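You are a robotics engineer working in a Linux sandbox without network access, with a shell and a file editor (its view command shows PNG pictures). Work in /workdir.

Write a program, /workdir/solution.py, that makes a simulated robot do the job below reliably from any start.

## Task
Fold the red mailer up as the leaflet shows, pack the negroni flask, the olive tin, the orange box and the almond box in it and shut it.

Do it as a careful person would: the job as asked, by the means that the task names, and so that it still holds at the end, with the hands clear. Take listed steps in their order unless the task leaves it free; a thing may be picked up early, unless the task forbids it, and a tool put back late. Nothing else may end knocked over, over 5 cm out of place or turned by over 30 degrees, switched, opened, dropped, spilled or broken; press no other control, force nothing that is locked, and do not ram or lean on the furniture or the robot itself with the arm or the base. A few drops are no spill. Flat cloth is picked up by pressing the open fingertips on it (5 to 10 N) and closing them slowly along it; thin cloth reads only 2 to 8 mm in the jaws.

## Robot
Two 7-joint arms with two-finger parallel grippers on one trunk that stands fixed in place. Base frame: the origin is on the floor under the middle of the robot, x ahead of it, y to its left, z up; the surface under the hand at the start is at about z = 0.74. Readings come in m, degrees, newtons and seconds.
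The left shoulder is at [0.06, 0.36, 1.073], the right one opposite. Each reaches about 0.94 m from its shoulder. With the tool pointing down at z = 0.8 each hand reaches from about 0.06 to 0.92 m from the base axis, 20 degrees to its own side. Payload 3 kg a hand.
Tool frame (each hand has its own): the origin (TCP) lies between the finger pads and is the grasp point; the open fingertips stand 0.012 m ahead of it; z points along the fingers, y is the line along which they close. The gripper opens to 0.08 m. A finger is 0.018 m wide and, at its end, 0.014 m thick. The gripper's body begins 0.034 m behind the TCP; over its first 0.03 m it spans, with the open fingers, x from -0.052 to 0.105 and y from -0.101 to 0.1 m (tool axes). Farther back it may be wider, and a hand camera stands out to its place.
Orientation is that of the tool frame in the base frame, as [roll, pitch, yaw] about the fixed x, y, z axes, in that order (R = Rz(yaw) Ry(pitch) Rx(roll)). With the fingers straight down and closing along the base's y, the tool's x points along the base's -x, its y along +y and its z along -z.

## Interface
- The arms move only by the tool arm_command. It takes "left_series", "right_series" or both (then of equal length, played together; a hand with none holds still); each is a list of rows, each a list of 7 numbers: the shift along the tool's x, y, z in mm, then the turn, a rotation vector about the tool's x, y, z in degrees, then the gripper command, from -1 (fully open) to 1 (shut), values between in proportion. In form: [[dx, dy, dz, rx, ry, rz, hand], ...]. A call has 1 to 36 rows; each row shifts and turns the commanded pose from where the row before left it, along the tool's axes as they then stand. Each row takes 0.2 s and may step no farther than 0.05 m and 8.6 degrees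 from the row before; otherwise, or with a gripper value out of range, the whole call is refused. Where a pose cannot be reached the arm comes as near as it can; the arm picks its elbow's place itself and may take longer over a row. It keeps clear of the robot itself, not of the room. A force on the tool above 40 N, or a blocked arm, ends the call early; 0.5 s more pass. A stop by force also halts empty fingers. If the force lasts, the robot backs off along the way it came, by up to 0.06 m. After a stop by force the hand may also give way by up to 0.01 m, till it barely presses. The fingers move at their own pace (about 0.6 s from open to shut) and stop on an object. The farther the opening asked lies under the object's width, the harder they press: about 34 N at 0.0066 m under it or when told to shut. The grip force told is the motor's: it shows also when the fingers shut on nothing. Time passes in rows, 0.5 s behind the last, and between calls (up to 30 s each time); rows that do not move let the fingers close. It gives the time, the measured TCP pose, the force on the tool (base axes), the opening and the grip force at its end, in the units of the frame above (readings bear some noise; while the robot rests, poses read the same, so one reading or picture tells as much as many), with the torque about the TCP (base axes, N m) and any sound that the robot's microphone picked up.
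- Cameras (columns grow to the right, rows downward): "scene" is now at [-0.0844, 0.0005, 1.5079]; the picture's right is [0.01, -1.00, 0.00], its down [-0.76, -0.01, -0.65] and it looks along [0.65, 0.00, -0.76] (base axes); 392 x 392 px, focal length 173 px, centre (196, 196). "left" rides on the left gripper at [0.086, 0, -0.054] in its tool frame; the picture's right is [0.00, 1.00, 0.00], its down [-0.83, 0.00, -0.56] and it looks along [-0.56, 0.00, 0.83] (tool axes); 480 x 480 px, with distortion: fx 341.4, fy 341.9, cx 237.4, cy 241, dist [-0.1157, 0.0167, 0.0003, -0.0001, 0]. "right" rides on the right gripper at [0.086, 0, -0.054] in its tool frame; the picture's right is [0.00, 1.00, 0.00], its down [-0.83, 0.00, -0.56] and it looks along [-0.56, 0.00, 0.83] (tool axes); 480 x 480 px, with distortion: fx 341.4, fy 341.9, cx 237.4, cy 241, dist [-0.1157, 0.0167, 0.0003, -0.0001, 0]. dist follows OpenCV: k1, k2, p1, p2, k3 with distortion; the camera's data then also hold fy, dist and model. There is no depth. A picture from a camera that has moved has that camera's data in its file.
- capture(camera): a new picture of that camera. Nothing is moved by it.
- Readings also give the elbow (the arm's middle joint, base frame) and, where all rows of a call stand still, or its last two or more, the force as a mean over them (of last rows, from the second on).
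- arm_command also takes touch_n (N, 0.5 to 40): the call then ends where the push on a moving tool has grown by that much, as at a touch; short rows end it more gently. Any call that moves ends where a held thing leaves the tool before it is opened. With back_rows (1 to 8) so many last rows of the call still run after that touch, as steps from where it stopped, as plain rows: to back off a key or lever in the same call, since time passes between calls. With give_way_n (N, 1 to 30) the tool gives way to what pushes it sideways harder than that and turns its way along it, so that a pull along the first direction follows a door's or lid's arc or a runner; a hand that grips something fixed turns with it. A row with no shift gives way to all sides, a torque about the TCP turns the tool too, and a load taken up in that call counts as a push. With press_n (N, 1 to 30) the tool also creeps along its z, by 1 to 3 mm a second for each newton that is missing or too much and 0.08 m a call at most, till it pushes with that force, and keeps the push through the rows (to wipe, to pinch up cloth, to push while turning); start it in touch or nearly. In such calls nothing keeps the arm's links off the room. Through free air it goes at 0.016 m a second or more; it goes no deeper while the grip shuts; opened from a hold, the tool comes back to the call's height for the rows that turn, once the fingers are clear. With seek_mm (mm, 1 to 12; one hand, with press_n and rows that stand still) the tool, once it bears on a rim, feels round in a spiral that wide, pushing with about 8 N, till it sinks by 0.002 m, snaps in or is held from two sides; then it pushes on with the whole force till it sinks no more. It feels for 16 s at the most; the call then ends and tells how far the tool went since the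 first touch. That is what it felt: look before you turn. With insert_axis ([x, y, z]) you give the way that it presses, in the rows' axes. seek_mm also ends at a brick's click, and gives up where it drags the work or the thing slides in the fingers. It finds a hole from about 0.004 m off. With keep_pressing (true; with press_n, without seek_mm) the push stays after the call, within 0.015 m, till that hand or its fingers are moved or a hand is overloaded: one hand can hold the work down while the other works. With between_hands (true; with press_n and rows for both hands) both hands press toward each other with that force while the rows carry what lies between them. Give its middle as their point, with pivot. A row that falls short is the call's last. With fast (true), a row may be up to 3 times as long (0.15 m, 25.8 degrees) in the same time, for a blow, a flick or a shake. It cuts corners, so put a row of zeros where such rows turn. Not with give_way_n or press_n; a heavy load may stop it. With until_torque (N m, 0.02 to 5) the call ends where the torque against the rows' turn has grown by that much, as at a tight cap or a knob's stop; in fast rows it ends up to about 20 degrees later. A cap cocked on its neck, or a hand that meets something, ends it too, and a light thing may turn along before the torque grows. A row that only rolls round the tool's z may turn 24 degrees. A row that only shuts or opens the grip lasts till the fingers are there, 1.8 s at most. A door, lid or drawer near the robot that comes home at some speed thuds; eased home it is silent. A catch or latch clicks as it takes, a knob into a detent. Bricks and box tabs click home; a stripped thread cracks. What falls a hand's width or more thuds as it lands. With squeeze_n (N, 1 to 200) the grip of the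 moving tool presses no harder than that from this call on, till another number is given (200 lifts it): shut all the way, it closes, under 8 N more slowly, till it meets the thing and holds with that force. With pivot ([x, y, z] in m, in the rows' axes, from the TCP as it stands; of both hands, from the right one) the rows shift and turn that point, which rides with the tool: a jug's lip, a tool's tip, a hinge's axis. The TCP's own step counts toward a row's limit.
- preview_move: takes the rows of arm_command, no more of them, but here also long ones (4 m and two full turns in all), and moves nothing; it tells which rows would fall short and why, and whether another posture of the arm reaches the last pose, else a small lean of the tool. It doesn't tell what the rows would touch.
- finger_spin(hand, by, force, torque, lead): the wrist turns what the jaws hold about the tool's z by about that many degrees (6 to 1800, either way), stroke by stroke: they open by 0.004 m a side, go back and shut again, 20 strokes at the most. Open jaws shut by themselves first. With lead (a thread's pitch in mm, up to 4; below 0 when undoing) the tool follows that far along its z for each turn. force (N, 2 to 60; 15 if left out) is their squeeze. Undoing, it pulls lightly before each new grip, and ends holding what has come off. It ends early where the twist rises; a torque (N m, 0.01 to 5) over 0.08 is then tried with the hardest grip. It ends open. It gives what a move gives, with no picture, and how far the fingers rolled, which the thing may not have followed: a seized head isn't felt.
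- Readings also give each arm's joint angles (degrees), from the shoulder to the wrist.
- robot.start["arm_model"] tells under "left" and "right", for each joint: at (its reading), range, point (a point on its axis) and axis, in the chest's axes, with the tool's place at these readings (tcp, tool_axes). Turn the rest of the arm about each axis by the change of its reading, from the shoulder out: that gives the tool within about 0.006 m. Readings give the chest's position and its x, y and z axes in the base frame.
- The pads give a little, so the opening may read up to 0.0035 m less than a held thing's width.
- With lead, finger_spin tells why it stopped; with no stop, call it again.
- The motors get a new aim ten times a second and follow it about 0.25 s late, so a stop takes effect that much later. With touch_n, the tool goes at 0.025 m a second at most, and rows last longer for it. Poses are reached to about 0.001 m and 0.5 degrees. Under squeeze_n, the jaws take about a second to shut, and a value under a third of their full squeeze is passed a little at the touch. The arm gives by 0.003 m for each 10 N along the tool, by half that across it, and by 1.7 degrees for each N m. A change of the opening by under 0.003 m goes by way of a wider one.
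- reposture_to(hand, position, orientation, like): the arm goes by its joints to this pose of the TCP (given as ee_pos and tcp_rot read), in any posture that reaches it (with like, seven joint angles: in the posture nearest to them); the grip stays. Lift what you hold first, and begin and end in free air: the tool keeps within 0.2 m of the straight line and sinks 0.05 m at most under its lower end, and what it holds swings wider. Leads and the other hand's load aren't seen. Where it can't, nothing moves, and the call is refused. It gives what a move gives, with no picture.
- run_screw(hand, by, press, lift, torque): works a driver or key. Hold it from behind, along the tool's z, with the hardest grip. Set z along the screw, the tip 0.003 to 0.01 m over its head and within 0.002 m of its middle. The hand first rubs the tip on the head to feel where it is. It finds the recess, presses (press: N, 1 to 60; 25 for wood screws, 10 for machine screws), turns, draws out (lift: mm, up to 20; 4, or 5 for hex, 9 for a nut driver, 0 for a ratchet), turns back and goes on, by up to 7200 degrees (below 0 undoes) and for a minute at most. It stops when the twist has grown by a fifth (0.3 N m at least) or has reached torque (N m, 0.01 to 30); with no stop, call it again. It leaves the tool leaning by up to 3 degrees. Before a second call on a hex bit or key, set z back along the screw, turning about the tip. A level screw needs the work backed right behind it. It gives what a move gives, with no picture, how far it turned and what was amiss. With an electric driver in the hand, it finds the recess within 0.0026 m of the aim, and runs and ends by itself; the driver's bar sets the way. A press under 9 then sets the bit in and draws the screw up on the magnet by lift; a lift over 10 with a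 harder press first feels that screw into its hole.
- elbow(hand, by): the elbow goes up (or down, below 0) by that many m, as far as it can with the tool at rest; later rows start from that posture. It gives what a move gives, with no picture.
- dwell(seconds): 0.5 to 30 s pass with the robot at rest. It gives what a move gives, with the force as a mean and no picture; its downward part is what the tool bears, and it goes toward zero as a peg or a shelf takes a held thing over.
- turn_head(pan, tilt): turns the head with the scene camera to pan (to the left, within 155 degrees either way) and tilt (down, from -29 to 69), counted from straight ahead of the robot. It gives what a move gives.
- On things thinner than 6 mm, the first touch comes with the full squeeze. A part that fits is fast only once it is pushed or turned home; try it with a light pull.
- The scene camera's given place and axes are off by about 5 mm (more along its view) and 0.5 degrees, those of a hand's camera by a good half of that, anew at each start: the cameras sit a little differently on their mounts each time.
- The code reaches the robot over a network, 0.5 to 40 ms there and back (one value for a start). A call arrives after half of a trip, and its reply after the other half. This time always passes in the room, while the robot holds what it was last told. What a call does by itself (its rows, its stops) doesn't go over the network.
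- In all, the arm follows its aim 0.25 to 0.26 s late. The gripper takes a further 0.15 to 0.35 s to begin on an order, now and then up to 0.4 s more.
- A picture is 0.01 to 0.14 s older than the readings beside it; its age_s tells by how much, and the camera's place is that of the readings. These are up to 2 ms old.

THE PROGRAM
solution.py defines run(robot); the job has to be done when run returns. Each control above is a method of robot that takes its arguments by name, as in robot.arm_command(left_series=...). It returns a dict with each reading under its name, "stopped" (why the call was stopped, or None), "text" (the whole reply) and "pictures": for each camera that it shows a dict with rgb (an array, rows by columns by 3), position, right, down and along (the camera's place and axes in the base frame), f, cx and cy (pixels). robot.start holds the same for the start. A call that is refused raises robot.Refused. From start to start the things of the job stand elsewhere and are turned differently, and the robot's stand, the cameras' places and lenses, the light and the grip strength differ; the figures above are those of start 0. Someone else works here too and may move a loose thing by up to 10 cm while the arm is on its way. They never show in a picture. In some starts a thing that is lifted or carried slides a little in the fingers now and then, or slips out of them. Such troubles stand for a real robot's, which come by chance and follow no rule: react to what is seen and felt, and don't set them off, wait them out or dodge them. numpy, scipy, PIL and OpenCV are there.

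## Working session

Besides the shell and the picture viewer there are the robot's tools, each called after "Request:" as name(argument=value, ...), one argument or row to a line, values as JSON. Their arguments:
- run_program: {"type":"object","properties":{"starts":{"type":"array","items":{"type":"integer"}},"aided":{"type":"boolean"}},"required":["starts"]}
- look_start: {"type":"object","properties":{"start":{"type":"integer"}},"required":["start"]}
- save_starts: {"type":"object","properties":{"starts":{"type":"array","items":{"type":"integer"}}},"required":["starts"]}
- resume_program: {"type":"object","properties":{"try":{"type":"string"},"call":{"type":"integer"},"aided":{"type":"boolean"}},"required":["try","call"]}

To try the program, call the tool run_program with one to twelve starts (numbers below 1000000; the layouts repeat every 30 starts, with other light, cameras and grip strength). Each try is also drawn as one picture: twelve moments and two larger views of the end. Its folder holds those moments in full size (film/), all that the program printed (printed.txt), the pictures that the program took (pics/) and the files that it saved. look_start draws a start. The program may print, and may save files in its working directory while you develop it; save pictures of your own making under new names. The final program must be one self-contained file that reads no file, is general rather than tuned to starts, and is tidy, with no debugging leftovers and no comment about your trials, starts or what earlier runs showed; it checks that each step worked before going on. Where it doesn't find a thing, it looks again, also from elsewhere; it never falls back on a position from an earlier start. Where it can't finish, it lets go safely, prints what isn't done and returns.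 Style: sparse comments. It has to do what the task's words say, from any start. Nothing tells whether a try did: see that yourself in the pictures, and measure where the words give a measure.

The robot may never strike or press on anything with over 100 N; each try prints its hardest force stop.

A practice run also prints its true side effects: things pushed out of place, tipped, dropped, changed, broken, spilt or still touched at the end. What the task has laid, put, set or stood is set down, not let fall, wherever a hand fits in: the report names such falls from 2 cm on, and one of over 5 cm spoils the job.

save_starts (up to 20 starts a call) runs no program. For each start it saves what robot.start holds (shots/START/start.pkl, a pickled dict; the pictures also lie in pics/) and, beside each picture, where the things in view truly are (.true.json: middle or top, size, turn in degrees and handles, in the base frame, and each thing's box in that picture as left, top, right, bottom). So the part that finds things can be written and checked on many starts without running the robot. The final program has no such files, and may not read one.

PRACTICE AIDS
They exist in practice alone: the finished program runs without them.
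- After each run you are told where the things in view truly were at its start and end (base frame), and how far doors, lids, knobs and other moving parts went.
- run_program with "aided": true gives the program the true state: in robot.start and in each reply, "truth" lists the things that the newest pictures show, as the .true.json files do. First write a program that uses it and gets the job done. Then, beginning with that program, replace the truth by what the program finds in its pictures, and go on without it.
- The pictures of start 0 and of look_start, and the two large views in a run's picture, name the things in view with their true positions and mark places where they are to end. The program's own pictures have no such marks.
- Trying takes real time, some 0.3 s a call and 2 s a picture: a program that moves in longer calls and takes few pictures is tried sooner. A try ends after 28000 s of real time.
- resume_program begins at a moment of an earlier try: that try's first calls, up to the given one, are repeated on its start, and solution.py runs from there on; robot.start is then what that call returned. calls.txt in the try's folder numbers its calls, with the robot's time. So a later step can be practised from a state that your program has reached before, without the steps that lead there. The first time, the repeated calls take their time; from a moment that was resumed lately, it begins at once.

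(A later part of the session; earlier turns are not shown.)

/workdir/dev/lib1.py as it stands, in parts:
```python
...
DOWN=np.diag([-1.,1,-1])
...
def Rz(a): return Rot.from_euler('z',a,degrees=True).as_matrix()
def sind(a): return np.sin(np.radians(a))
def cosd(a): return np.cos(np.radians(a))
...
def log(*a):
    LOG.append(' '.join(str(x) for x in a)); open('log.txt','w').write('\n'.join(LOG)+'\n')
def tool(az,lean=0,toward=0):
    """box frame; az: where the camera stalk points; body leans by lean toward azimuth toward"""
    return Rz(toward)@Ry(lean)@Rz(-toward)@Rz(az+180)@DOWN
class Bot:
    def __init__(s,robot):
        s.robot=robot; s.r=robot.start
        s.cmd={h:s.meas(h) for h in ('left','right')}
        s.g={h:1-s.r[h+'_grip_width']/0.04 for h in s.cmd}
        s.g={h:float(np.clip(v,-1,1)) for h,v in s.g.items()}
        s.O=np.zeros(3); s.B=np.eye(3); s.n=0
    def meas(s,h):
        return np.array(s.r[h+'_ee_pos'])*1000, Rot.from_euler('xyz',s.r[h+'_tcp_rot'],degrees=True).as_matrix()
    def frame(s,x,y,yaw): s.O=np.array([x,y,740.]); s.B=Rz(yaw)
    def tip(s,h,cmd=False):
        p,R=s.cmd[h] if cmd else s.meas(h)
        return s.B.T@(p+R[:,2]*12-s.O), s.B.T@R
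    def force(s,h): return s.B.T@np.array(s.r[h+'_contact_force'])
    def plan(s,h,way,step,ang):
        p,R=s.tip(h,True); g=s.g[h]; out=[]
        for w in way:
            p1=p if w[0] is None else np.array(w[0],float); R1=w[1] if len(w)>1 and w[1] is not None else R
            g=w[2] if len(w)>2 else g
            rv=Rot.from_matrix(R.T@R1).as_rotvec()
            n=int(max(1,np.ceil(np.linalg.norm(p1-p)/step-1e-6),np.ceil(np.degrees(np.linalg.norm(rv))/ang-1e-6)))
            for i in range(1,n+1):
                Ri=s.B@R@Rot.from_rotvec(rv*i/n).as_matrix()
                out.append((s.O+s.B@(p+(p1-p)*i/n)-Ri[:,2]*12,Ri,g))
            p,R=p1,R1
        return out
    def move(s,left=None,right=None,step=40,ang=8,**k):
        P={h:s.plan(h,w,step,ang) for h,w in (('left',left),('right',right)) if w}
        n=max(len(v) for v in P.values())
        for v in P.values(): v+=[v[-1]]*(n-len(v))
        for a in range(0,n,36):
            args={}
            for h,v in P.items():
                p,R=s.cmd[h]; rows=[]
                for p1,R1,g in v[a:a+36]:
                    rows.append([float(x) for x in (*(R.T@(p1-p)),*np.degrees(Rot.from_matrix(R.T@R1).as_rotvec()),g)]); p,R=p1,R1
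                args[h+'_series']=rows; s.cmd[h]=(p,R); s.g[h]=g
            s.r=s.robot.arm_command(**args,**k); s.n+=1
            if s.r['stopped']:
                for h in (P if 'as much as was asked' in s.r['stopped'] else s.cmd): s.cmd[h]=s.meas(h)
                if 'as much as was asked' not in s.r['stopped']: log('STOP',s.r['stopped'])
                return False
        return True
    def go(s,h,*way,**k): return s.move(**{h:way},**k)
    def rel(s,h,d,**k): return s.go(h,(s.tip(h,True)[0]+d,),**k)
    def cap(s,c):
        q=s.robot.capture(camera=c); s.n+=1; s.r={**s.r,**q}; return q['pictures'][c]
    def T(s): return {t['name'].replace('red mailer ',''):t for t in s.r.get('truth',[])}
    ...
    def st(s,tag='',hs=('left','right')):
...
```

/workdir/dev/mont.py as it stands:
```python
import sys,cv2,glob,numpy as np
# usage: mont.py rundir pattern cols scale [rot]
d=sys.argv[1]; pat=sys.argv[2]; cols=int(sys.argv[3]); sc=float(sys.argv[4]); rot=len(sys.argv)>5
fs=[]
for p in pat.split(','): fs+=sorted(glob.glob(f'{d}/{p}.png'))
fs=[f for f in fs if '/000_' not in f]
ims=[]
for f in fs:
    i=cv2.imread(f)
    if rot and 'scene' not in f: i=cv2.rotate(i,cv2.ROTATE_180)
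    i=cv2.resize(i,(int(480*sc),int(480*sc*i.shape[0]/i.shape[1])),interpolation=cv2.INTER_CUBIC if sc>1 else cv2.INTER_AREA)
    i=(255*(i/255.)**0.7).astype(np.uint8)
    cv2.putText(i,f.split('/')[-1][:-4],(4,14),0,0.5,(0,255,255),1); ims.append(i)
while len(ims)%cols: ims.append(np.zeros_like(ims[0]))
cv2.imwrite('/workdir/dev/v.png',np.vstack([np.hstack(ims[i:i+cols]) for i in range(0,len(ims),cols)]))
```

View /workdir/dev/v.png

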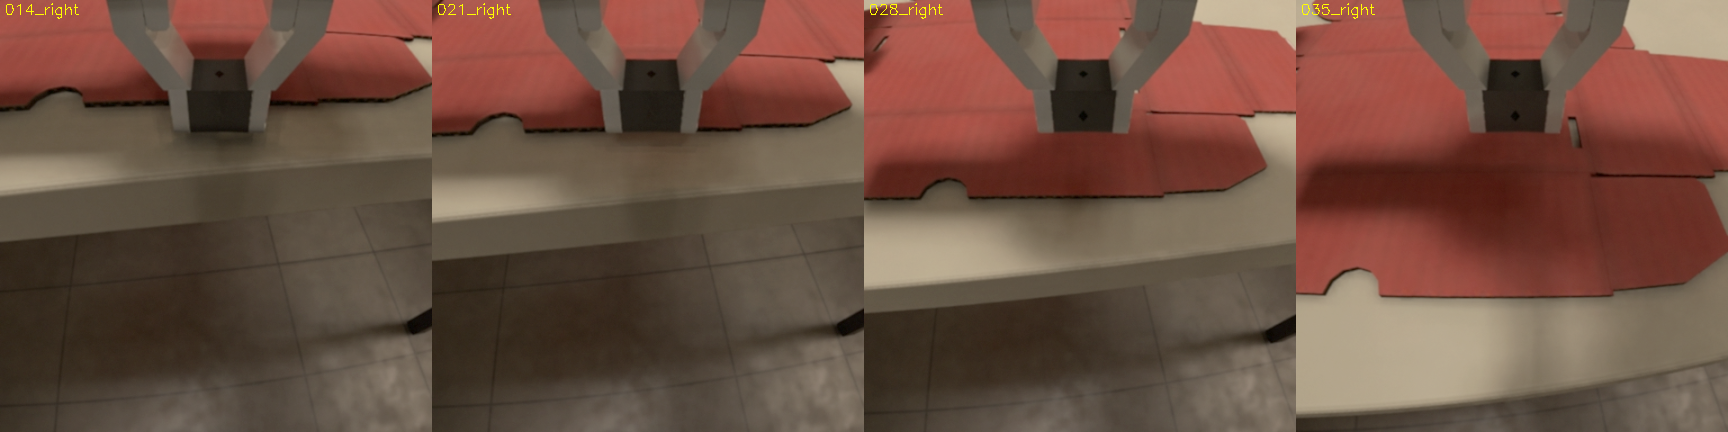

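```bash
cd /workdir; cat >> dev/lib1.py <<'E'
    def settle(s,h,z,tol=0.35):
        for i in range(8):
            e=s.tip(h)[0][2]-z
            if abs(e)<tol: break
            s.rel(h,[0,0,-float(np.clip(e*0.7,-1.5,1.5))],step=0.5)
        return i
np.set_printoptions(suppress=True)
E
dev/mk <<'E'
def run(robot):
    t0=time.time()
    b=Bot(robot); b.frame(482,-16.5,-96.8)
    b.move(left=[((-130,0,150),tool(180),1),((-130,0,15),)],right=[((60,-129,150),tool(-90),1),((60,-129,15),)])
    b.cap('scene')
    b.move(left=[((-130,0,5),)],right=[((60,-129,3),)],step=4)
    b.move(left=[((-130,0,-5),)],step=1); b.st('press')
    log(b.settle('right',1.0)); b.st('low')
    for i in range(8):
        b.rel('right',[0,1,0]); b.st('edge')
        if b.force('right')[1]<-3: break
    p0=b.tip('right',True)[0]
    for th in [2,4,6,9,12,16,20,25,30,40,50,60,70,80,90]:
        z=58*sind(th) if th<40 else min(58*sind(th),40)
        b.go('right',(p0+[0,58*(1-cosd(th)),z],),step=3); b.st(th,['right'])
        if th in (12,40,90): b.cap('right')
    b.rel('right',[0,-60,0],step=8); b.cap('scene'); b.st('free')
    b.r=robot.dwell(seconds=10); b.st('later'); log(time.time()-t0)
E
```

```text
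(no output)
```

Request:
run_program(
  starts=[11],
  aided=true,
)

```text
start 11: the program ran to its end; ended at 42 s after 34 calls; force stops 0; side effects: parcel left side is still touched; picture: runs/008_start11/film.png
truly, at the start (base frame, m): red mailer middle [0.482, -0.016, 0.741], turned -97.0 degrees; negroni flask middle [0.531, 0.361, 0.749], turned -60.0 degrees; red mailer inside top [0.486, -0.017, 0.743], turned -97.0 degrees; olive tin middle [0.663, 0.245, 0.749], turned -61.0 degrees; orange box middle [0.517, -0.364, 0.749], turned -146.0 degrees; almond box middle [0.693, -0.383, 0.75], turned -96.0 degrees; red mailer right back ear middle [0.554, -0.147, 0.741], turned to 0.0 degrees (shut 90.0, open 0.0); red mailer right lid wing middle [0.645, -0.145, 0.741], turned to 0.0 degrees (shut 90.0, open 0.0); red mailer left inner wall middle [0.505, 0.175, 0.741], turned to 0.0 degrees (shut 90.0, open 0.0); red mailer left wall top middle [0.501, 0.143, 0.741], turned to 0.0 degrees (shut 90.0, open 0.0); red mailer right inner wall middle [0.459, -0.208, 0.741], turned to 0.0 degrees (shut 90.0, open 0.0); red mailer right wall top middle [0.463, -0.176, 0.741], turned to 0.0 degrees (shut 90.0, open 0.0); red mailer left back ear middle [0.583, 0.093, 0.741], turned to 0.0 degrees (shut 90.0, open 0.0); red mailer right outer wall middle [0.467, -0.144, 0.741], turned to -0.0 degrees (shut 90.0, open 0.0); red mailer left outer wall middle [0.497, 0.111, 0.741], turned to -0.0 degrees (shut 90.0, open 0.0); red mailer left lid wing middle [0.67, 0.07, 0.741], turned to 0.0 degrees (shut 90.0, open 0.0)
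truly, at the end (base frame, m): red mailer middle [0.486, -0.018, 0.741], turned -96.0 degrees; negroni flask middle [0.531, 0.361, 0.749], turned -60.0 degrees; red mailer inside top [0.49, -0.018, 0.743], turned -96.0 degrees; olive tin middle [0.663, 0.245, 0.749], turned -61.0 degrees; orange box middle [0.517, -0.364, 0.749], turned -146.0 degrees; red mailer left outer wall middle [0.499, 0.11, 0.741], turned to -0.0 degrees (shut 90.0, open 0.0); red mailer left wall top middle [0.503, 0.142, 0.741], turned to 0.5 degrees (shut 90.0, open 0.0); red mailer left inner wall middle [0.506, 0.175, 0.742], turned to -0.0 degrees (shut 90.0, open 0.0); red mailer front wall middle [0.398, -0.009, 0.742], turned to 1.2 degrees (shut 90.0, open 0.0); red mailer left front ear middle [0.412, 0.112, 0.743], turned to 1.2 degrees (shut 90.0, open 0.0); red mailer left back ear middle [0.585, 0.094, 0.742], turned to 1.2 degrees (shut 90.0, open 0.0); red mailer right front ear middle [0.387, -0.129, 0.742], turned to -0.0 degrees (shut 90.0, open 0.0); red mailer right outer wall middle [0.473, -0.145, 0.742], turned to 0.0 degrees (shut 90.0, open 0.0); red mailer back wall middle [0.574, -0.027, 0.742], turned to 0.0 degrees (shut 90.0, open 0.0); red mailer right wall top middle [0.47, -0.178, 0.742], turned to -0.0 degrees (shut 90.0, open 0.0); red mailer left lid wing middle [0.673, 0.072, 0.742], turned to 1.3 degrees (shut 90.0, open 0.0)
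truly, parts that move: red mailer right back ear turns from 90 (shut) to 0 (open) degrees: 0 at the start, 0 to 0 on the way, 0 at the end; red mailer right lid wing turns from 90 (shut) to 0 (open) degrees: 0 at the start, 0 to 0 on the way, 0 at the end; red mailer left inner wall turns from 90 (shut) to 0 (open) degrees: 0 at the start, 0 to 0 on the way, -0 at the end; red mailer left wall top turns from 90 (shut) to 0 (open) degrees: 0 at the start, 0 to 0.5 on the way, 0.5 at the end; red mailer right inner wall turns from 90 (shut) to 0 (open) degrees: 0 at the start, 0 to 0 on the way, -0 at the end; red mailer right wall top turns from 90 (shut) to 0 (open) degrees: 0 at the start, 0 to 0 on the way, -0 at the end; red mailer left back ear turns from 90 (shut) to 0 (open) degrees: 0 at the start, 0 to 1.4 on the way, 1.2 at the end; red mailer right outer wall turns from 90 (shut) to 0 (open) degrees: -0 at the start, -0 to -0 on the way, 0 at the end
```

```bash
cd /workdir; d=$(ls -d runs/* | tail -1); cat $d/log.txt; python3 dev/mont.py $d 'pics/*right' 4 0.9 r
```

```text
4 press l[-130.1    0.4    3. ]F[-3.3 -6.9 21.1] r[  60.2 -129.2    2.7]F[ 0.3 -0.1 -0.2] box[0 0 1] y-97 t0 
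1
5 low l[-130.1    0.4    3. ]F[-2.2 -6.9 21.3] r[  60.5 -129.8    1. ]F[ 0.2 -0.1  0.2] box[0 0 1] y-97 t0 
6 edge l[-130.1    0.4    3. ]F[-3.4 -6.7 20.5] r[  60.3 -128.1    1.2]F[-0.3 -1.1 -0.2] box[0 0 1] y-97 t0 
7 edge l[-130.1    0.4    3. ]F[-3.  -6.5 20.3] r[  60.3 -128.2    1.1]F[ 0.2 -0.3  0. ] box[0 0 1] y-97 t0 
8 edge l[-130.     0.6    3. ]F[-2.4 -6.3 21.2] r[  60.2 -126.5    1.4]F[-0.4 -0.5 -0.7] box[0 0 1] y-97 t0 
9 edge l[-130.     0.7    3. ]F[-3.4 -6.3 20. ] r[  60.3 -126.1    1.4]F[ 0.7 -0.7 -0.6] box[-1  1  1] y-97 t0 
10 edge l[-129.8    1.     3. ]F[-2.2 -6.1 20.4] r[  60.1 -125.6    1.7]F[-0.2 -2.2 -0.1] box[0 1 1] y-97 t0 
11 edge l[-129.4    1.3    3.1]F[-1.4 -3.8 18.6] r[  60.7 -124.1    1.6]F[-0.  -1.6 -0.8] box[0 2 1] y-96 t0 
12 edge l[-129.4    1.3    3.1]F[-1.7 -3.6 19.1] r[  60.7 -123.9    1.1]F[-0.2 -2.4  0.9] box[0 2 1] y-96 t0 
13 edge l[-129.3    1.7    3.1]F[-3.1 -2.9 19.4] r[  60.9 -122.9    1.1]F[ 2.3 -3.1  0.3] box[0 3 2] y-96 t0 
14 2 r[  60.6 -122.5    2.4]F[-0.3 -2.7 -0.5] box[0 3 2] y-96 t0 
15 4 r[  60.6 -122.1    4.1]F[ 0.6 -2.6 -0.9] box[0 4 3] y-96 t1 fw=1 lbe=1 lfe=1 llw=1
16 6 r[  60.8 -121.8    6.5]F[ 0.2 -2.4 -1.2] box[0 4 4] y-96 t1 fw=2 lbe=1 lfe=1 llw=1 low=1
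17 9 r[  60.4 -121.6   10.8]F[-0.  -0.5 -0.2] box[0 4 1] y-96 t0 fw=1 lbe=1 lfe=1 llw=1
18 12 r[  60.6 -120.1   13.1]F[ 0.1 -0.1 -0.3] box[0 4 1] y-96 t0 fw=1 lbe=1 lfe=1 llw=1
20 16 r[  61.5 -119.3   17.3]F[ 0.2  0.5 -0.3] box[0 4 1] y-96 t0 fw=1 lbe=1 lfe=1 llw=1
21 20 r[  61.2 -118.4   21.1]F[-0.   0.3  0.3] box[0 4 1] y-96 t0 fw=1 lbe=1 lfe=1 llw=1
22 25 r[  61.1 -116.1   26. ]F[ 0.3 -0.1 -0.1] box[0 4 1] y-96 t0 fw=1 lbe=1 lfe=1 llw=1
23 30 r[  60.8 -113.3   30.2]F[ 0.2 -0.5 -0.4] box[1 4 1] y-96 t0 fw=1 lbe=1 lfe=1 llw=1
24 40 r[  60.7 -107.6   38.7]F[-0.3  0.5 -0.3] box[1 4 1] y-96 t0 fw=1 lbe=1 lfe=1 llw=1
26 50 r[  60.1 -100.9   41.3]F[-1.1  1.   0.7] box[1 4 1] y-96 t0 fw=1 lbe=1 lfe=1 llw=1
27 60 r[ 60.4 -92.2  41.4]F[-0.8 -0.6  0.6] box[1 4 1] y-96 t0 fw=1 lbe=1 lfe=1
28 70 r[ 60.8 -83.9  41.6]F[ 0.7 -0.2 -0.8] box[1 4 1] y-96 t0 fw=1 lbe=1 lfe=1
29 80 r[ 60.8 -73.5  41.3]F[ 0.7 -0.4 -0.5] box[1 4 1] y-96 t0 fw=1 lbe=1 lfe=1
30 90 r[ 60.2 -63.8  41.2]F[ 0.7 -0.3  0.2] box[1 4 1] y-96 t0 fw=1 lbe=1 lfe=1
33 free l[-129.1    2.4    3. ]F[-2.5 -1.8 19.8] r[  60.7 -124.3   40.9]F[1.  0.2 0.2] box[1 4 1] y-96 t0 fw=1 lbe=1 lfe=1 llw=1
33 later l[-129.     2.4    3. ]F[-1.8 -2.7 18.2] r[  60.7 -124.3   40.8]F[-1.   0.5  0.4] box[1 4 1] y-96 t0 fw=1 lbe=1 lfe=1 llw=1
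79.93526005744934
```

```bash
cd /workdir; dev/mk <<'E'
def run(robot):
    t0=time.time()
    b=Bot(robot); b.frame(482,-16.5,-96.8)
    b.move(left=[((0,40,150),tool(90,30,90),-1),((0,10,20),)])
    b.move(right=[((0,-129,150),tool(-90),0.2),((0,-129,15),)])
    b.cap('scene')
    b.move(left=[((0,10,10),)],right=[((0,-129,3),)],step=4)
    b.move(left=[((0,10,0),)],step=1); b.st('press')
    log(b.settle('right',1.0)); b.st('low')
    for i in range(8):
        b.rel('right',[0,1,0]); b.st('edge')
        if b.force('right')[1]<-5: break
    p0=b.tip('right',True)[0]
    for th in [2,4,6,9,12,16,20,25,30,40,50,60,70,80,90]:
        z=58*sind(th) if th<40 else min(58*sind(th),40)
        b.go('right',(p0+[0,58*(1-cosd(th)),z],),step=3); b.st(th,['right'])
        if th in (12,40,90): b.cap('right')
    b.rel('right',[0,-60,0],step=8); b.cap('scene'); b.st('free')
    b.r=robot.dwell(seconds=10); b.st('later'); log(time.time()-t0)
E
```

```text
(no output)
```

Request:
run_program(
  starts=[11],
  aided=true,
)

```text
start 11: the program ran to its end; ended at 53 s after 42 calls; force stops 0; side effects: none; picture: runs/009_start11/film.png
truly, at the start (base frame, m): red mailer middle [0.482, -0.016, 0.741], turned -97.0 degrees; negroni flask middle [0.531, 0.361, 0.749], turned -60.0 degrees; red mailer inside top [0.486, -0.017, 0.743], turned -97.0 degrees; olive tin middle [0.663, 0.245, 0.749], turned -61.0 degrees; orange box middle [0.517, -0.364, 0.749], turned -146.0 degrees; almond box middle [0.693, -0.383, 0.75], turned -96.0 degrees; red mailer right back ear middle [0.554, -0.147, 0.741], turned to 0.0 degrees (shut 90.0, open 0.0); red mailer right lid wing middle [0.645, -0.145, 0.741], turned to 0.0 degrees (shut 90.0, open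 0.0); red mailer left inner wall middle [0.505, 0.175, 0.741], turned to 0.0 degrees (shut 90.0, open 0.0); red mailer left wall top middle [0.501, 0.143, 0.741], turned to 0.0 degrees (shut 90.0, open 0.0); red mailer right inner wall middle [0.459, -0.208, 0.741], turned to 0.0 degrees (shut 90.0, open 0.0); red mailer right wall top middle [0.463, -0.176, 0.741], turned to 0.0 degrees (shut 90.0, open 0.0); red mailer left back ear middle [0.583, 0.093, 0.741], turned to 0.0 degrees (shut 90.0, open 0.0); red mailer right outer wall middle [0.467, -0.144, 0.741], turned to -0.0 degrees (shut 90.0, open 0.0); red mailer left outer wall middle [0.497, 0.111, 0.741], turned to -0.0 degrees (shut 90.0, open 0.0); red mailer left lid wing middle [0.67, 0.07, 0.741], turned to 0.0 degrees (shut 90.0, open 0.0)
truly, at the end (base frame, m): red mailer middle [0.482, -0.016, 0.741], turned -97.0 degrees; negroni flask middle [0.531, 0.361, 0.749], turned -60.0 degrees; red mailer inside top [0.486, -0.017, 0.743], turned -97.0 degrees; olive tin middle [0.663, 0.245, 0.749], turned -61.0 degrees; orange box middle [0.517, -0.364, 0.749], turned -146.0 degrees; almond box middle [0.693, -0.383, 0.75], turned -96.0 degrees; red mailer left back ear middle [0.583, 0.093, 0.741], turned to 0.0 degrees (shut 90.0, open 0.0); red mailer back wall middle [0.57, -0.027, 0.741], turned to -0.0 degrees (shut 90.0, open 0.0); red mailer left outer wall middle [0.497, 0.111, 0.741], turned to -0.0 degrees (shut 90.0, open 0.0); red mailer left wall top middle [0.501, 0.143, 0.741], turned to 0.0 degrees (shut 90.0, open 0.0); red mailer left lid wing middle [0.67, 0.07, 0.741], turned to 0.0 degrees (shut 90.0, open 0.0); red mailer left inner wall middle [0.505, 0.175, 0.741], turned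 to 0.0 degrees (shut 90.0, open 0.0); red mailer lid middle [0.656, -0.037, 0.741], turned to -0.0 degrees (shut 90.0, open 0.0); red mailer front wall middle [0.395, -0.006, 0.741], turned to 0.0 degrees (shut 90.0, open 0.0); red mailer right back ear middle [0.554, -0.147, 0.741], turned to 0.0 degrees (shut 90.0, open 0.0); red mailer right outer wall middle [0.467, -0.144, 0.741], turned to -0.0 degrees (shut 90.0, open 0.0)
truly, parts that move: red mailer right back ear turns from 90 (shut) to 0 (open) degrees: 0 at the start, 0 to 0 on the way, 0 at the end; red mailer right lid wing turns from 90 (shut) to 0 (open) degrees: 0 at the start, 0 to 0 on the way, 0 at the end; red mailer left inner wall turns from 90 (shut) to 0 (open) degrees: 0 at the start, 0 to 0 on the way, 0 at the end; red mailer left wall top turns from 90 (shut) to 0 (open) degrees: 0 at the start, 0 to 0 on the way, 0 at the end; red mailer right inner wall turns from 90 (shut) to 0 (open) degrees: 0 at the start, 0 to 0 on the way, 0 at the end; red mailer right wall top turns from 90 (shut) to 0 (open) degrees: 0 at the start, 0 to 0 on the way, 0 at the end; red mailer left back ear turns from 90 (shut) to 0 (open) degrees: 0 at the start, 0 to 0 on the way, 0 at the end; red mailer right outer wall turns from 90 (shut) to 0 (open) degrees: -0 at the start, -0 to -0 on the way, -0 at the end
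```

```bash
cd /workdir; d=$(ls -d runs/* | tail -1); cat $d/log.txt; python3 dev/mont.py $d 'pics/*' 5 0.8 r
```

```text
5 press l[-72.1  49.5 175. ]F[-0.7  0.3 -0.4] r[187.4 124.8 261.9]F[ 0.2 -0.3 -0.3] box[0 0 1] y-97 t0 
7
13 low l[-72.   49.5 175.1]F[0.2 0.2 0.1] r[188.3 124.1 249.6]F[-0.2 -0.2  0.3] box[0 0 1] y-97 t0 
14 edge l[-72.   49.5 175.1]F[-0.   0.3  0.7] r[188.3 124.9 249.6]F[-0.5 -0.6 -1.2] box[0 0 1] y-97 t0 
15 edge l[-72.   49.4 175.1]F[ 0.8 -0.4  0. ] r[187.4 125.8 249.7]F[ 0.  -0.3 -0.5] box[0 0 1] y-97 t0 
16 edge l[-72.   49.4 175.1]F[-0.3 -0.1 -0.5] r[187.4 126.8 249.7]F[-0.3 -0.4 -0.3] box[0 0 1] y-97 t0 
17 edge l[-72.   49.5 175.1]F[-0.9 -0.3 -0.1] r[187.6 127.6 249.7]F[-0.6 -0.6  0.1] box[0 0 1] y-97 t0 
18 edge l[-72.   49.5 175.1]F[-0.4  0.1  0.6] r[187.4 128.6 249.7]F[-0.7  0.3 -0.5] box[0 0 1] y-97 t0 
19 edge l[-72.1  49.6 175. ]F[ 1.2  0.8 -0.1] r[187.2 130.1 250.3]F[-0.1 -0.8 -0.2] box[0 0 1] y-97 t0 
20 edge l[-72.   49.4 175.1]F[ 0.3 -0.3  0.1] r[187.3 131.1 250.3]F[0.5 0.7 0.5] box[0 0 1] y-97 t0 
21 edge l[-72.   49.5 175.1]F[-0.5  0.  -0.3] r[187.2 131.1 250.3]F[ 0.  -0.4 -0.4] box[0 0 1] y-97 t0 
22 2 r[187.2 131.7 252.3]F[-0.   0.4  0.3] box[0 0 1] y-97 t0 
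23 4 r[187.2 131.6 254.4]F[-0.2 -0.1  0.1] box[0 0 1] y-97 t0 
24 6 r[187.  132.6 256.4]F[ 0.5 -0.5 -0.6] box[0 0 1] y-97 t0 
25 9 r[187.4 132.7 259. ]F[-0.3  0.5 -0.3] box[0 0 1] y-97 t0 
26 12 r[187.1 132.6 262.6]F[-0.  -0.5  0.4] box[0 0 1] y-97 t0 
28 16 r[187.  133.7 266.5]F[-0.8 -0.6  0.6] box[0 0 1] y-97 t0 
29 20 r[186.9 134.5 270.1]F[ 0.7 -0.2 -0.8] box[0 0 1] y-97 t0 
30 25 r[186.6 136.8 275.3]F[-1.   0.3 -0.8] box[0 0 1] y-97 t0 
31 30 r[186.1 139.3 279.1]F[0.9 0.2 0.2] box[0 0 1] y-97 t0 
32 40 r[186.5 146.1 287. ]F[-0.1 -0.6 -0.1] box[0 0 1] y-97 t0 
34 50 r[184.6 152.3 290.6]F[ 0.2 -0.1 -0.9] box[0 0 1] y-97 t0 
35 60 r[184.8 160.4 290.3]F[ 0.2  0.  -0.6] box[0 0 1] y-97 t0 
36 70 r[182.6 169.6 290.7]F[-0.2  0.7  0. ] box[0 0 1] y-97 t0 
37 80 r[182.6 178.8 289.7]F[0.3 0.4 0.1] box[0 0 1] y-97 t0 
38 90 r[180.6 189.1 289.9]F[ 0.2  0.  -0.5] box[0 0 1] y-97 t0 
41 free l[-72.   49.5 175.1]F[-0.8  0.3 -0.4] r[186.2 130.6 290.3]F[-0.2  0.7  0.4] box[0 0 1] y-97 t0 
41 later l[-72.   49.5 175.1]F[ 0.2 -0.4 -0.4] r[186.4 130.6 290.1]F[ 0.3 -0.1  0.1] box[0 0 1] y-97 t0 
59.42727327346802
```

View /workdir/dev/v.png

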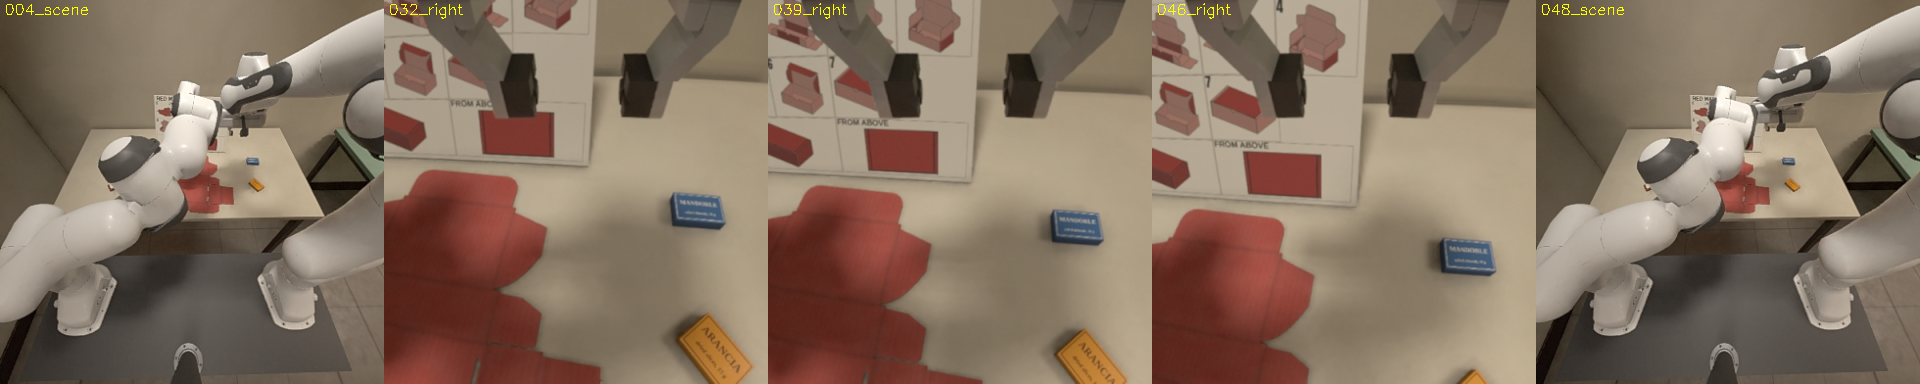

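```bash
cd /workdir; python3 - <<'E'
s=open('dev/lib1.py').read()
old=s[s.index("            rv=Rot.from_matrix(R.T@R1).as_rotvec()\n            n=int"):s.index("            p,R=p1,R1\n        return out")]
new='''            a0,a1=split(h,s.B@R),split(h,s.B@R1)
            n=int(max(1,np.ceil(np.linalg.norm(p1-p)/step-1e-6),np.ceil(np.linalg.norm(a1-a0)/ang-1e-6)))
            while True:
                seg=[]; last=s.O+s.B@p-(s.B@R)[:,2]*12; Rl=s.B@R; ok=True
                for i in range(1,n+1):
                    Ri=join(a0+(a1-a0)*i/n); q=s.O+s.B@(p+(p1-p)*i/n)-Ri[:,2]*12
                    ok&=np.linalg.norm(q-last)<49.5 and np.degrees(Rot.from_matrix(Rl.T@Ri).magnitude())<8.5
                    seg.append((q,Ri,g)); last,Rl=q,Ri
                if ok: break
                n+=1
            out+=seg
'''
s=s.replace(old,new)
s=s.replace("class Bot:",'''def split(h,R):
    u=-R[:,2]; ax=np.array([-u[1],u[0],0]); sn=np.linalg.norm(ax)
    v=ax/sn*np.arctan2(sn,u[2]) if sn>1e-9 else ax
    x=Rot.from_rotvec(-v).apply(R[:,0]); mid=100 if h=='left' else 260
    az=(np.degrees(np.arctan2(x[1],x[0]))-mid+180)%360+mid-180
    return np.array([*np.degrees(v[:2]),az])
def join(a): return Rot.from_rotvec([a[0],a[1],0],degrees=True).as_matrix()@Rz(a[2]+180)@DOWN
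class Bot:''')
s=s.replace("        return True\n    def go","""        for h in P:
            e=np.linalg.norm(s.meas(h)[0]-s.cmd[h][0])
            if e>15: log('FAR',h,e,s.r['text']); raise SystemExit
        return True
    def go""")
s=s.replace("log('STOP',s.r['stopped'])","log('STOP',s.r['stopped'])\n                if 'force' not in s.r['stopped']: log(s.r['text']); raise SystemExit")
s=s.replace("raise SystemExit","raise Abort()")
s=s.replace("LOG=[]","LOG=[]\nclass Abort(Exception): pass\ndef run(robot):\n    try: main(robot)\n    except Abort:\n        log('aborted'); robot.capture(camera='scene')\n")
open('dev/lib1.py','w').write(s)
e=open('solution.py').read(); e=e[e.index('def run(robot)'):].replace('def run(','def main(')
open('dev/e.py','w').write(e)
E
dev/mk < dev/e.py; grep -i -E "stop|short" runs/009_start11/calls.txt | head -3
```

```text
(no output)
```

Request:
run_program(
  starts=[11],
  aided=true,
)

```text
start 11: the program ran to its end; ended at 8 s after 3 calls; force stops 0; side effects: none; picture: runs/010_start11/film.png
truly, at the start (base frame, m): red mailer middle [0.482, -0.016, 0.741], turned -97.0 degrees; negroni flask middle [0.531, 0.361, 0.749], turned -60.0 degrees; red mailer inside top [0.486, -0.017, 0.743], turned -97.0 degrees; olive tin middle [0.663, 0.245, 0.749], turned -61.0 degrees; orange box middle [0.517, -0.364, 0.749], turned -146.0 degrees; almond box middle [0.693, -0.383, 0.75], turned -96.0 degrees; red mailer right back ear middle [0.554, -0.147, 0.741], turned to 0.0 degrees (shut 90.0, open 0.0); red mailer right lid wing middle [0.645, -0.145, 0.741], turned to 0.0 degrees (shut 90.0, open 0.0); red mailer left inner wall middle [0.505, 0.175, 0.741], turned to 0.0 degrees (shut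 90.0, open 0.0); red mailer left wall top middle [0.501, 0.143, 0.741], turned to 0.0 degrees (shut 90.0, open 0.0); red mailer right inner wall middle [0.459, -0.208, 0.741], turned to 0.0 degrees (shut 90.0, open 0.0); red mailer right wall top middle [0.463, -0.176, 0.741], turned to 0.0 degrees (shut 90.0, open 0.0); red mailer left back ear middle [0.583, 0.093, 0.741], turned to 0.0 degrees (shut 90.0, open 0.0); red mailer right outer wall middle [0.467, -0.144, 0.741], turned to -0.0 degrees (shut 90.0, open 0.0); red mailer left outer wall middle [0.497, 0.111, 0.741], turned to -0.0 degrees (shut 90.0, open 0.0); red mailer left lid wing middle [0.67, 0.07, 0.741], turned to 0.0 degrees (shut 90.0, open 0.0)
truly, at the end (base frame, m): red mailer middle [0.482, -0.016, 0.741], turned -97.0 degrees; negroni flask middle [0.531, 0.361, 0.749], turned -60.0 degrees; red mailer inside top [0.486, -0.017, 0.743], turned -97.0 degrees; olive tin middle [0.663, 0.245, 0.749], turned -61.0 degrees; orange box middle [0.517, -0.364, 0.749], turned -146.0 degrees; almond box middle [0.693, -0.383, 0.75], turned -96.0 degrees; red mailer back wall middle [0.57, -0.027, 0.741], turned to -0.0 degrees (shut 90.0, open 0.0); red mailer front wall middle [0.395, -0.006, 0.741], turned to 0.0 degrees (shut 90.0, open 0.0); red mailer left outer wall middle [0.497, 0.111, 0.741], turned to -0.0 degrees (shut 90.0, open 0.0); red mailer right outer wall middle [0.467, -0.144, 0.741], turned to -0.0 degrees (shut 90.0, open 0.0); red mailer left back ear middle [0.583, 0.093, 0.741], turned to 0.0 degrees (shut 90.0, open 0.0); red mailer right back ear middle [0.554, -0.147, 0.741], turned to 0.0 degrees (shut 90.0, open 0.0); red mailer left front ear middle [0.41, 0.114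, 0.741], turned to -0.0 degrees (shut 90.0, open 0.0); red mailer right front ear middle [0.381, -0.126, 0.741], turned to -0.0 degrees (shut 90.0, open 0.0); red mailer lid middle [0.656, -0.037, 0.741], turned to -0.0 degrees (shut 90.0, open 0.0); red mailer left wall top middle [0.501, 0.143, 0.741], turned to 0.0 degrees (shut 90.0, open 0.0)
truly, parts that move: red mailer right back ear turns from 90 (shut) to 0 (open) degrees: 0 at the start, 0 to 0 on the way, 0 at the end; red mailer right lid wing turns from 90 (shut) to 0 (open) degrees: 0 at the start, 0 to 0 on the way, 0 at the end; red mailer left inner wall turns from 90 (shut) to 0 (open) degrees: 0 at the start, 0 to 0 on the way, 0 at the end; red mailer left wall top turns from 90 (shut) to 0 (open) degrees: 0 at the start, 0 to 0 on the way, 0 at the end; red mailer right inner wall turns from 90 (shut) to 0 (open) degrees: 0 at the start, 0 to 0 on the way, 0 at the end; red mailer right wall top turns from 90 (shut) to 0 (open) degrees: 0 at the start, 0 to 0 on the way, 0 at the end; red mailer left back ear turns from 90 (shut) to 0 (open) degrees: 0 at the start, 0 to 0 on the way, 0 at the end; red mailer right outer wall turns from 90 (shut) to 0 (open) degrees: -0 at the start, -0 to -0 on the way, -0 at the end
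```

```bash
cd /workdir; d=$(ls -d runs/* | tail -1); cat $d/log.txt; python3 dev/mont.py $d 'pics/*' 5 0.8 r
```

```text
FAR right 340.35744582855443 clock: 7.6
left_ee_pos: [0.4966, -0.0178, 0.7697]
left_tcp_rot: [179.9, 29.9, -6.7]
left_contact_force: [-0.4, -0.9, 0.4]
left_moment: [-0.01, 0.02, 0.01]
left_grip_width: 0.0798
left_grasp_force: 0.0
left_joint angles: [10.6, 50.4, 30.1, 96.1, -9.3, 65.1, -144.4]
left_elbow: [0.3342, 0.2671, 1.2206]
right_ee_pos: [0.5359, -0.1719, 0.9985]
right_tcp_rot: [-180.0, 0.0, 178.5]
right_contact_force: [0.4, -0.7, 0.1]
right_moment: [0.03, 0.01, 0.0]
right_grip_width: 0.0317
right_grasp_force: 0.1
right_joint angles: [13.7, -1.0, 7.9, 131.2, 0.2, 49.8, 22.9]
right_elbow: [0.1322, -0.3308, 1.3894]
right hand out of reach, approached as far as the arm can: row 2 (row 2: the arm would meet the other arm; short by 0.005 m and 0.0 degrees)
right joints allow a turn about the tool's z of: [90.0, 0.0]
chest position: [-0.0, 0.0001, 1.073]
chest axes: [[1.0, 0.0, 0.0], [0.0, 1.0, 0.0], [0.0, 0.0, 1.0]]
head pan, tilt: [-1.6, 52.9]
aborted
```

View /workdir/dev/v.png

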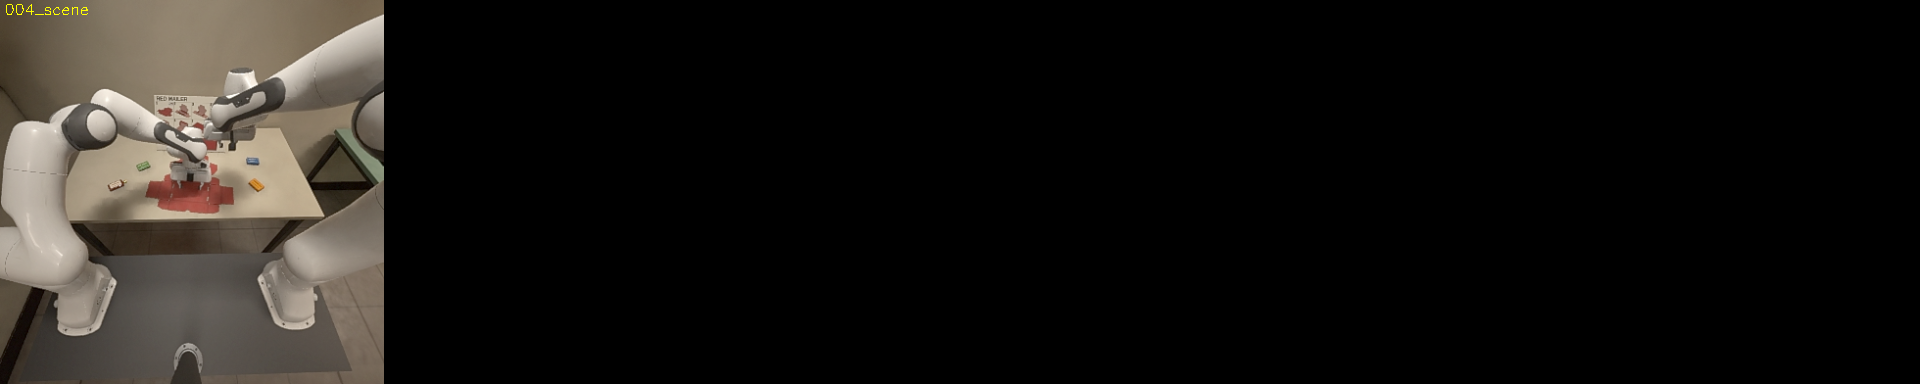

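```bash
cd /workdir; python3 - <<'E'
e=open('dev/e.py').read()
e=e.replace("""    b.move(left=[((0,40,150),tool(90,30,90),-1),((0,10,20),)])
    b.move(right=[((0,-129,150),tool(-90),0.2),((0,-129,15),)])
""","""    b.move(right=[((250,-150,150),tool(-90),0.2)])
    b.move(left=[((0,40,150),tool(90,40,110),-1),((0,10,20),)])
    b.move(left=[((0,10,20),tool(90,35,90))])
    b.move(right=[((0,-150,40),tool(-90),0.2),((0,-129,15),)])
""")
open('dev/e.py','w').write(e)
E
dev/mk < dev/e.py
```

```text
(no output)
```

Request:
run_program(
  starts=[11],
  aided=true,
)

```text
start 11: the program ran to its end; ended at 38 s after 34 calls; force stops 0; side effects: parcel is still touched; picture: runs/011_start11/film.png
truly, at the start (base frame, m): red mailer middle [0.482, -0.016, 0.741], turned -97.0 degrees; negroni flask middle [0.531, 0.361, 0.749], turned -60.0 degrees; red mailer inside top [0.486, -0.017, 0.743], turned -97.0 degrees; olive tin middle [0.663, 0.245, 0.749], turned -61.0 degrees; orange box middle [0.517, -0.364, 0.749], turned -146.0 degrees; almond box middle [0.693, -0.383, 0.75], turned -96.0 degrees; red mailer right back ear middle [0.554, -0.147, 0.741], turned to 0.0 degrees (shut 90.0, open 0.0); red mailer right lid wing middle [0.645, -0.145, 0.741], turned to 0.0 degrees (shut 90.0, open 0.0); red mailer left inner wall middle [0.505, 0.175, 0.741], turned to 0.0 degrees (shut 90.0, open 0.0); red mailer left wall top middle [0.501, 0.143, 0.741], turned to 0.0 degrees (shut 90.0, open 0.0); red mailer right inner wall middle [0.459, -0.208, 0.741], turned to 0.0 degrees (shut 90.0, open 0.0); red mailer right wall top middle [0.463, -0.176, 0.741], turned to 0.0 degrees (shut 90.0, open 0.0); red mailer left back ear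 middle [0.583, 0.093, 0.741], turned to 0.0 degrees (shut 90.0, open 0.0); red mailer right outer wall middle [0.467, -0.144, 0.741], turned to -0.0 degrees (shut 90.0, open 0.0); red mailer left outer wall middle [0.497, 0.111, 0.741], turned to -0.0 degrees (shut 90.0, open 0.0); red mailer left lid wing middle [0.67, 0.07, 0.741], turned to 0.0 degrees (shut 90.0, open 0.0)
truly, at the end (base frame, m): red mailer middle [0.486, -0.017, 0.741], turned -97.0 degrees; negroni flask middle [0.531, 0.361, 0.749], turned -60.0 degrees; red mailer inside top [0.49, -0.017, 0.743], turned -97.0 degrees; olive tin middle [0.663, 0.245, 0.749], turned -61.0 degrees; orange box middle [0.517, -0.364, 0.749], turned -146.0 degrees; almond box middle [0.693, -0.383, 0.75], turned -96.0 degrees; red mailer front wall middle [0.398, -0.006, 0.742], turned to 1.3 degrees (shut 90.0, open 0.0); red mailer back wall middle [0.574, -0.028, 0.741], turned to 0.0 degrees (shut 90.0, open 0.0); red mailer right outer wall middle [0.47, -0.144, 0.742], turned to 0.4 degrees (shut 90.0, open 0.0); red mailer left outer wall middle [0.501, 0.11, 0.742], turned to 0.2 degrees (shut 90.0, open 0.0); red mailer right front ear middle [0.385, -0.126, 0.742], turned to 0.0 degrees (shut 90.0, open 0.0); red mailer left front ear middle [0.414, 0.114, 0.742], turned to 0.0 degrees (shut 90.0, open 0.0); red mailer right back ear middle [0.558, -0.148, 0.742], turned to 0.0 degrees (shut 90.0, open 0.0); red mailer left back ear middle [0.587, 0.093, 0.742], turned to 0.0 degrees (shut 90.0, open 0.0); red mailer lid middle [0.66, -0.038, 0.742], turned to 0.0 degrees (shut 90.0, open 0.0); red mailer right wall top middle [0.466, -0.177, 0.742], turned to -0.0 degrees (shut 90.0, open 0.0)
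truly, parts that move: red mailer right back ear turns from 90 (shut) to 0 (open) degrees: 0 at the start, 0 to 0 on the way, 0 at the end; red mailer right lid wing turns from 90 (shut) to 0 (open) degrees: 0 at the start, 0 to 0 on the way, -0 at the end; red mailer left inner wall turns from 90 (shut) to 0 (open) degrees: 0 at the start, 0 to 0 on the way, 0 at the end; red mailer left wall top turns from 90 (shut) to 0 (open) degrees: 0 at the start, 0 to 0 on the way, -0 at the end; red mailer right inner wall turns from 90 (shut) to 0 (open) degrees: 0 at the start, 0 to 0 on the way, 0 at the end; red mailer right wall top turns from 90 (shut) to 0 (open) degrees: 0 at the start, 0 to 0 on the way, -0 at the end; red mailer left back ear turns from 90 (shut) to 0 (open) degrees: 0 at the start, 0 to 0 on the way, 0 at the end; red mailer right outer wall turns from 90 (shut) to 0 (open) degrees: -0 at the start, -0 to 0.4 on the way, 0.4 at the end
```

```bash
cd /workdir; d=$(ls -d runs/* | tail -1); cat $d/log.txt; python3 dev/mont.py $d 'pics/*' 5 0.8 r
```

```text
7 press l[ 0.2 11.7  8. ]F[-2.9 -7.  21.6] r[   0.3 -129.2    3.1]F[ 0.1 -0.2 -0.1] box[-1  2  1] y-97 t0 
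1
8 low l[ 0.2 11.7  8. ]F[-1.9 -7.  21.8] r[   0.2 -130.3    1.3]F[-0.6 -0.1 -0.1] box[-1  2  1] y-97 t0 
9 edge l[ 0.2 11.7  8. ]F[-2.8 -6.3 22.2] r[   0.  -128.5    1.6]F[-0.3  0.7  0.3] box[-1  2  1] y-97 t0 
10 edge l[ 0.2 11.7  8. ]F[-3.2 -7.2 22. ] r[  -0.1 -127.7    0.8]F[0.1 0.  0. ] box[-1  2  1] y-97 t0 
11 edge l[ 0.2 11.8  8. ]F[-2.8 -6.7 21.9] r[   0.8 -126.7    0.9]F[-0.3  0.2 -0.4] box[-1  2  1] y-97 t0 
12 edge l[ 0.2 11.8  8. ]F[-3.5 -6.6 21.6] r[   0.4 -125.8    1.2]F[ 1.1  0.7 -0.4] box[-1  2  1] y-97 t0 
13 edge l[ 0.3 11.8  8. ]F[-2.9 -7.  21.2] r[   0.2 -125.2    1.3]F[-0.1 -0.6 -0.2] box[-1  2  1] y-97 t0 
14 edge l[ 0.3 11.8  7.9]F[-2.1 -4.  20.5] r[   0.1 -124.8    0.8]F[ 0.4 -2.7 -1.4] box[-1  2  1] y-97 t0 
15 edge l[ 0.4 12.4  7.9]F[-3.3 -5.1 23. ] r[  -0.1 -124.2    0.6]F[ 0.4 -3.5  1. ] box[-1  3  1] y-97 t0 
16 edge l[ 0.5 13.1  7.9]F[-2.2 -3.5 22.4] r[  -0.1 -123.6    0.8]F[ 0.8 -5.3  0.7] box[0 3 1] y-97 t0 
17 2 r[   0.3 -123.1    2.6]F[-0.9 -4.3 -0.6] box[0 4 1] y-97 t0 
18 4 r[   1.  -123.1    5. ]F[ 0.4 -2.8 -0.1] box[0 4 1] y-97 t0 
19 6 r[   0.1 -121.6    7.8]F[-0.4 -0.   0.2] box[0 4 1] y-97 t0 
20 9 r[   1.  -121.    10.4]F[-0.4  0.9  0.2] box[0 4 1] y-97 t0 
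21 12 r[   1.  -120.5   13.8]F[-0.4  0.1 -0.5] box[0 4 1] y-97 t0 
23 16 r[   0.8 -119.4   17.4]F[ 1.   0.3 -0.2] box[0 4 1] y-97 t0 fw=1
24 20 r[   0.4 -117.5   21.1]F[-0.3  0.1  0.2] box[0 4 1] y-97 t0 fw=1
25 25 r[   0.1 -116.2   25.3]F[-0.   0.2 -0.2] box[0 4 1] y-97 t0 fw=1
26 30 r[   0.1 -113.9   29.8]F[ 0.3 -0.7 -0.5] box[0 4 1] y-97 t0 fw=1
27 40 r[   0.6 -108.7   38.8]F[-0.3 -0.3 -0.1] box[0 4 1] y-97 t0 fw=1
29 50 r[   0.4 -101.2   41.6]F[0.6 0.4 0.2] box[0 4 1] y-97 t0 fw=1
30 60 r[  0.5 -92.9  41.8]F[ 0.9  0.  -0.2] box[0 4 1] y-97 t0 fw=1
31 70 r[  0.3 -83.7  41.7]F[-0.5  0.8 -0.7] box[0 4 1] y-97 t0 fw=1
32 80 r[ -0.1 -78.5  41.9]F[0.2 0.3 0.1] box[0 4 1] y-97 t0 fw=1
FAR right 15.482690388566535 clock: 38.2
left_ee_pos: [0.5022, -0.0197, 0.7578]
left_tcp_rot: [-180.0, 34.6, -6.8]
left_contact_force: [-1.7, 2.3, 22.2]
left_moment: [0.04, 0.03, -0.03]
left_grip_width: 0.0798
left_grasp_force: 0.1
left_joint angles: [14.7, 54.1, 25.6, 89.1, -4.5, 71.2, -148.0]
left_elbow: [0.3399, 0.2516, 1.1988]
right_ee_pos: [0.4041, -0.007, 0.7939]
right_tcp_rot: [180.0, 0.0, 173.0]
right_contact_force: [0.4, 0.7, -0.4]
right_moment: [0.01, -0.01, 0.02]
right_grip_width: 0.0318
right_grasp_force: 0.1
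right_joint angles: [-63.1, -55.7, 113.9, 131.1, 74.9, 51.5, 5.5]
right_elbow: [0.0024, -0.0757, 1.2216]
right joints allow a turn about the tool's z of: [110.0, -170.0]
chest position: [-0.0003, -0.0, 1.073]
chest axes: [[1.0, 0.0, 0.0004], [0.0, 1.0, -0.0001], [-0.0004, 0.0001, 1.0]]
head pan, tilt: [-1.6, 52.9]
aborted
```

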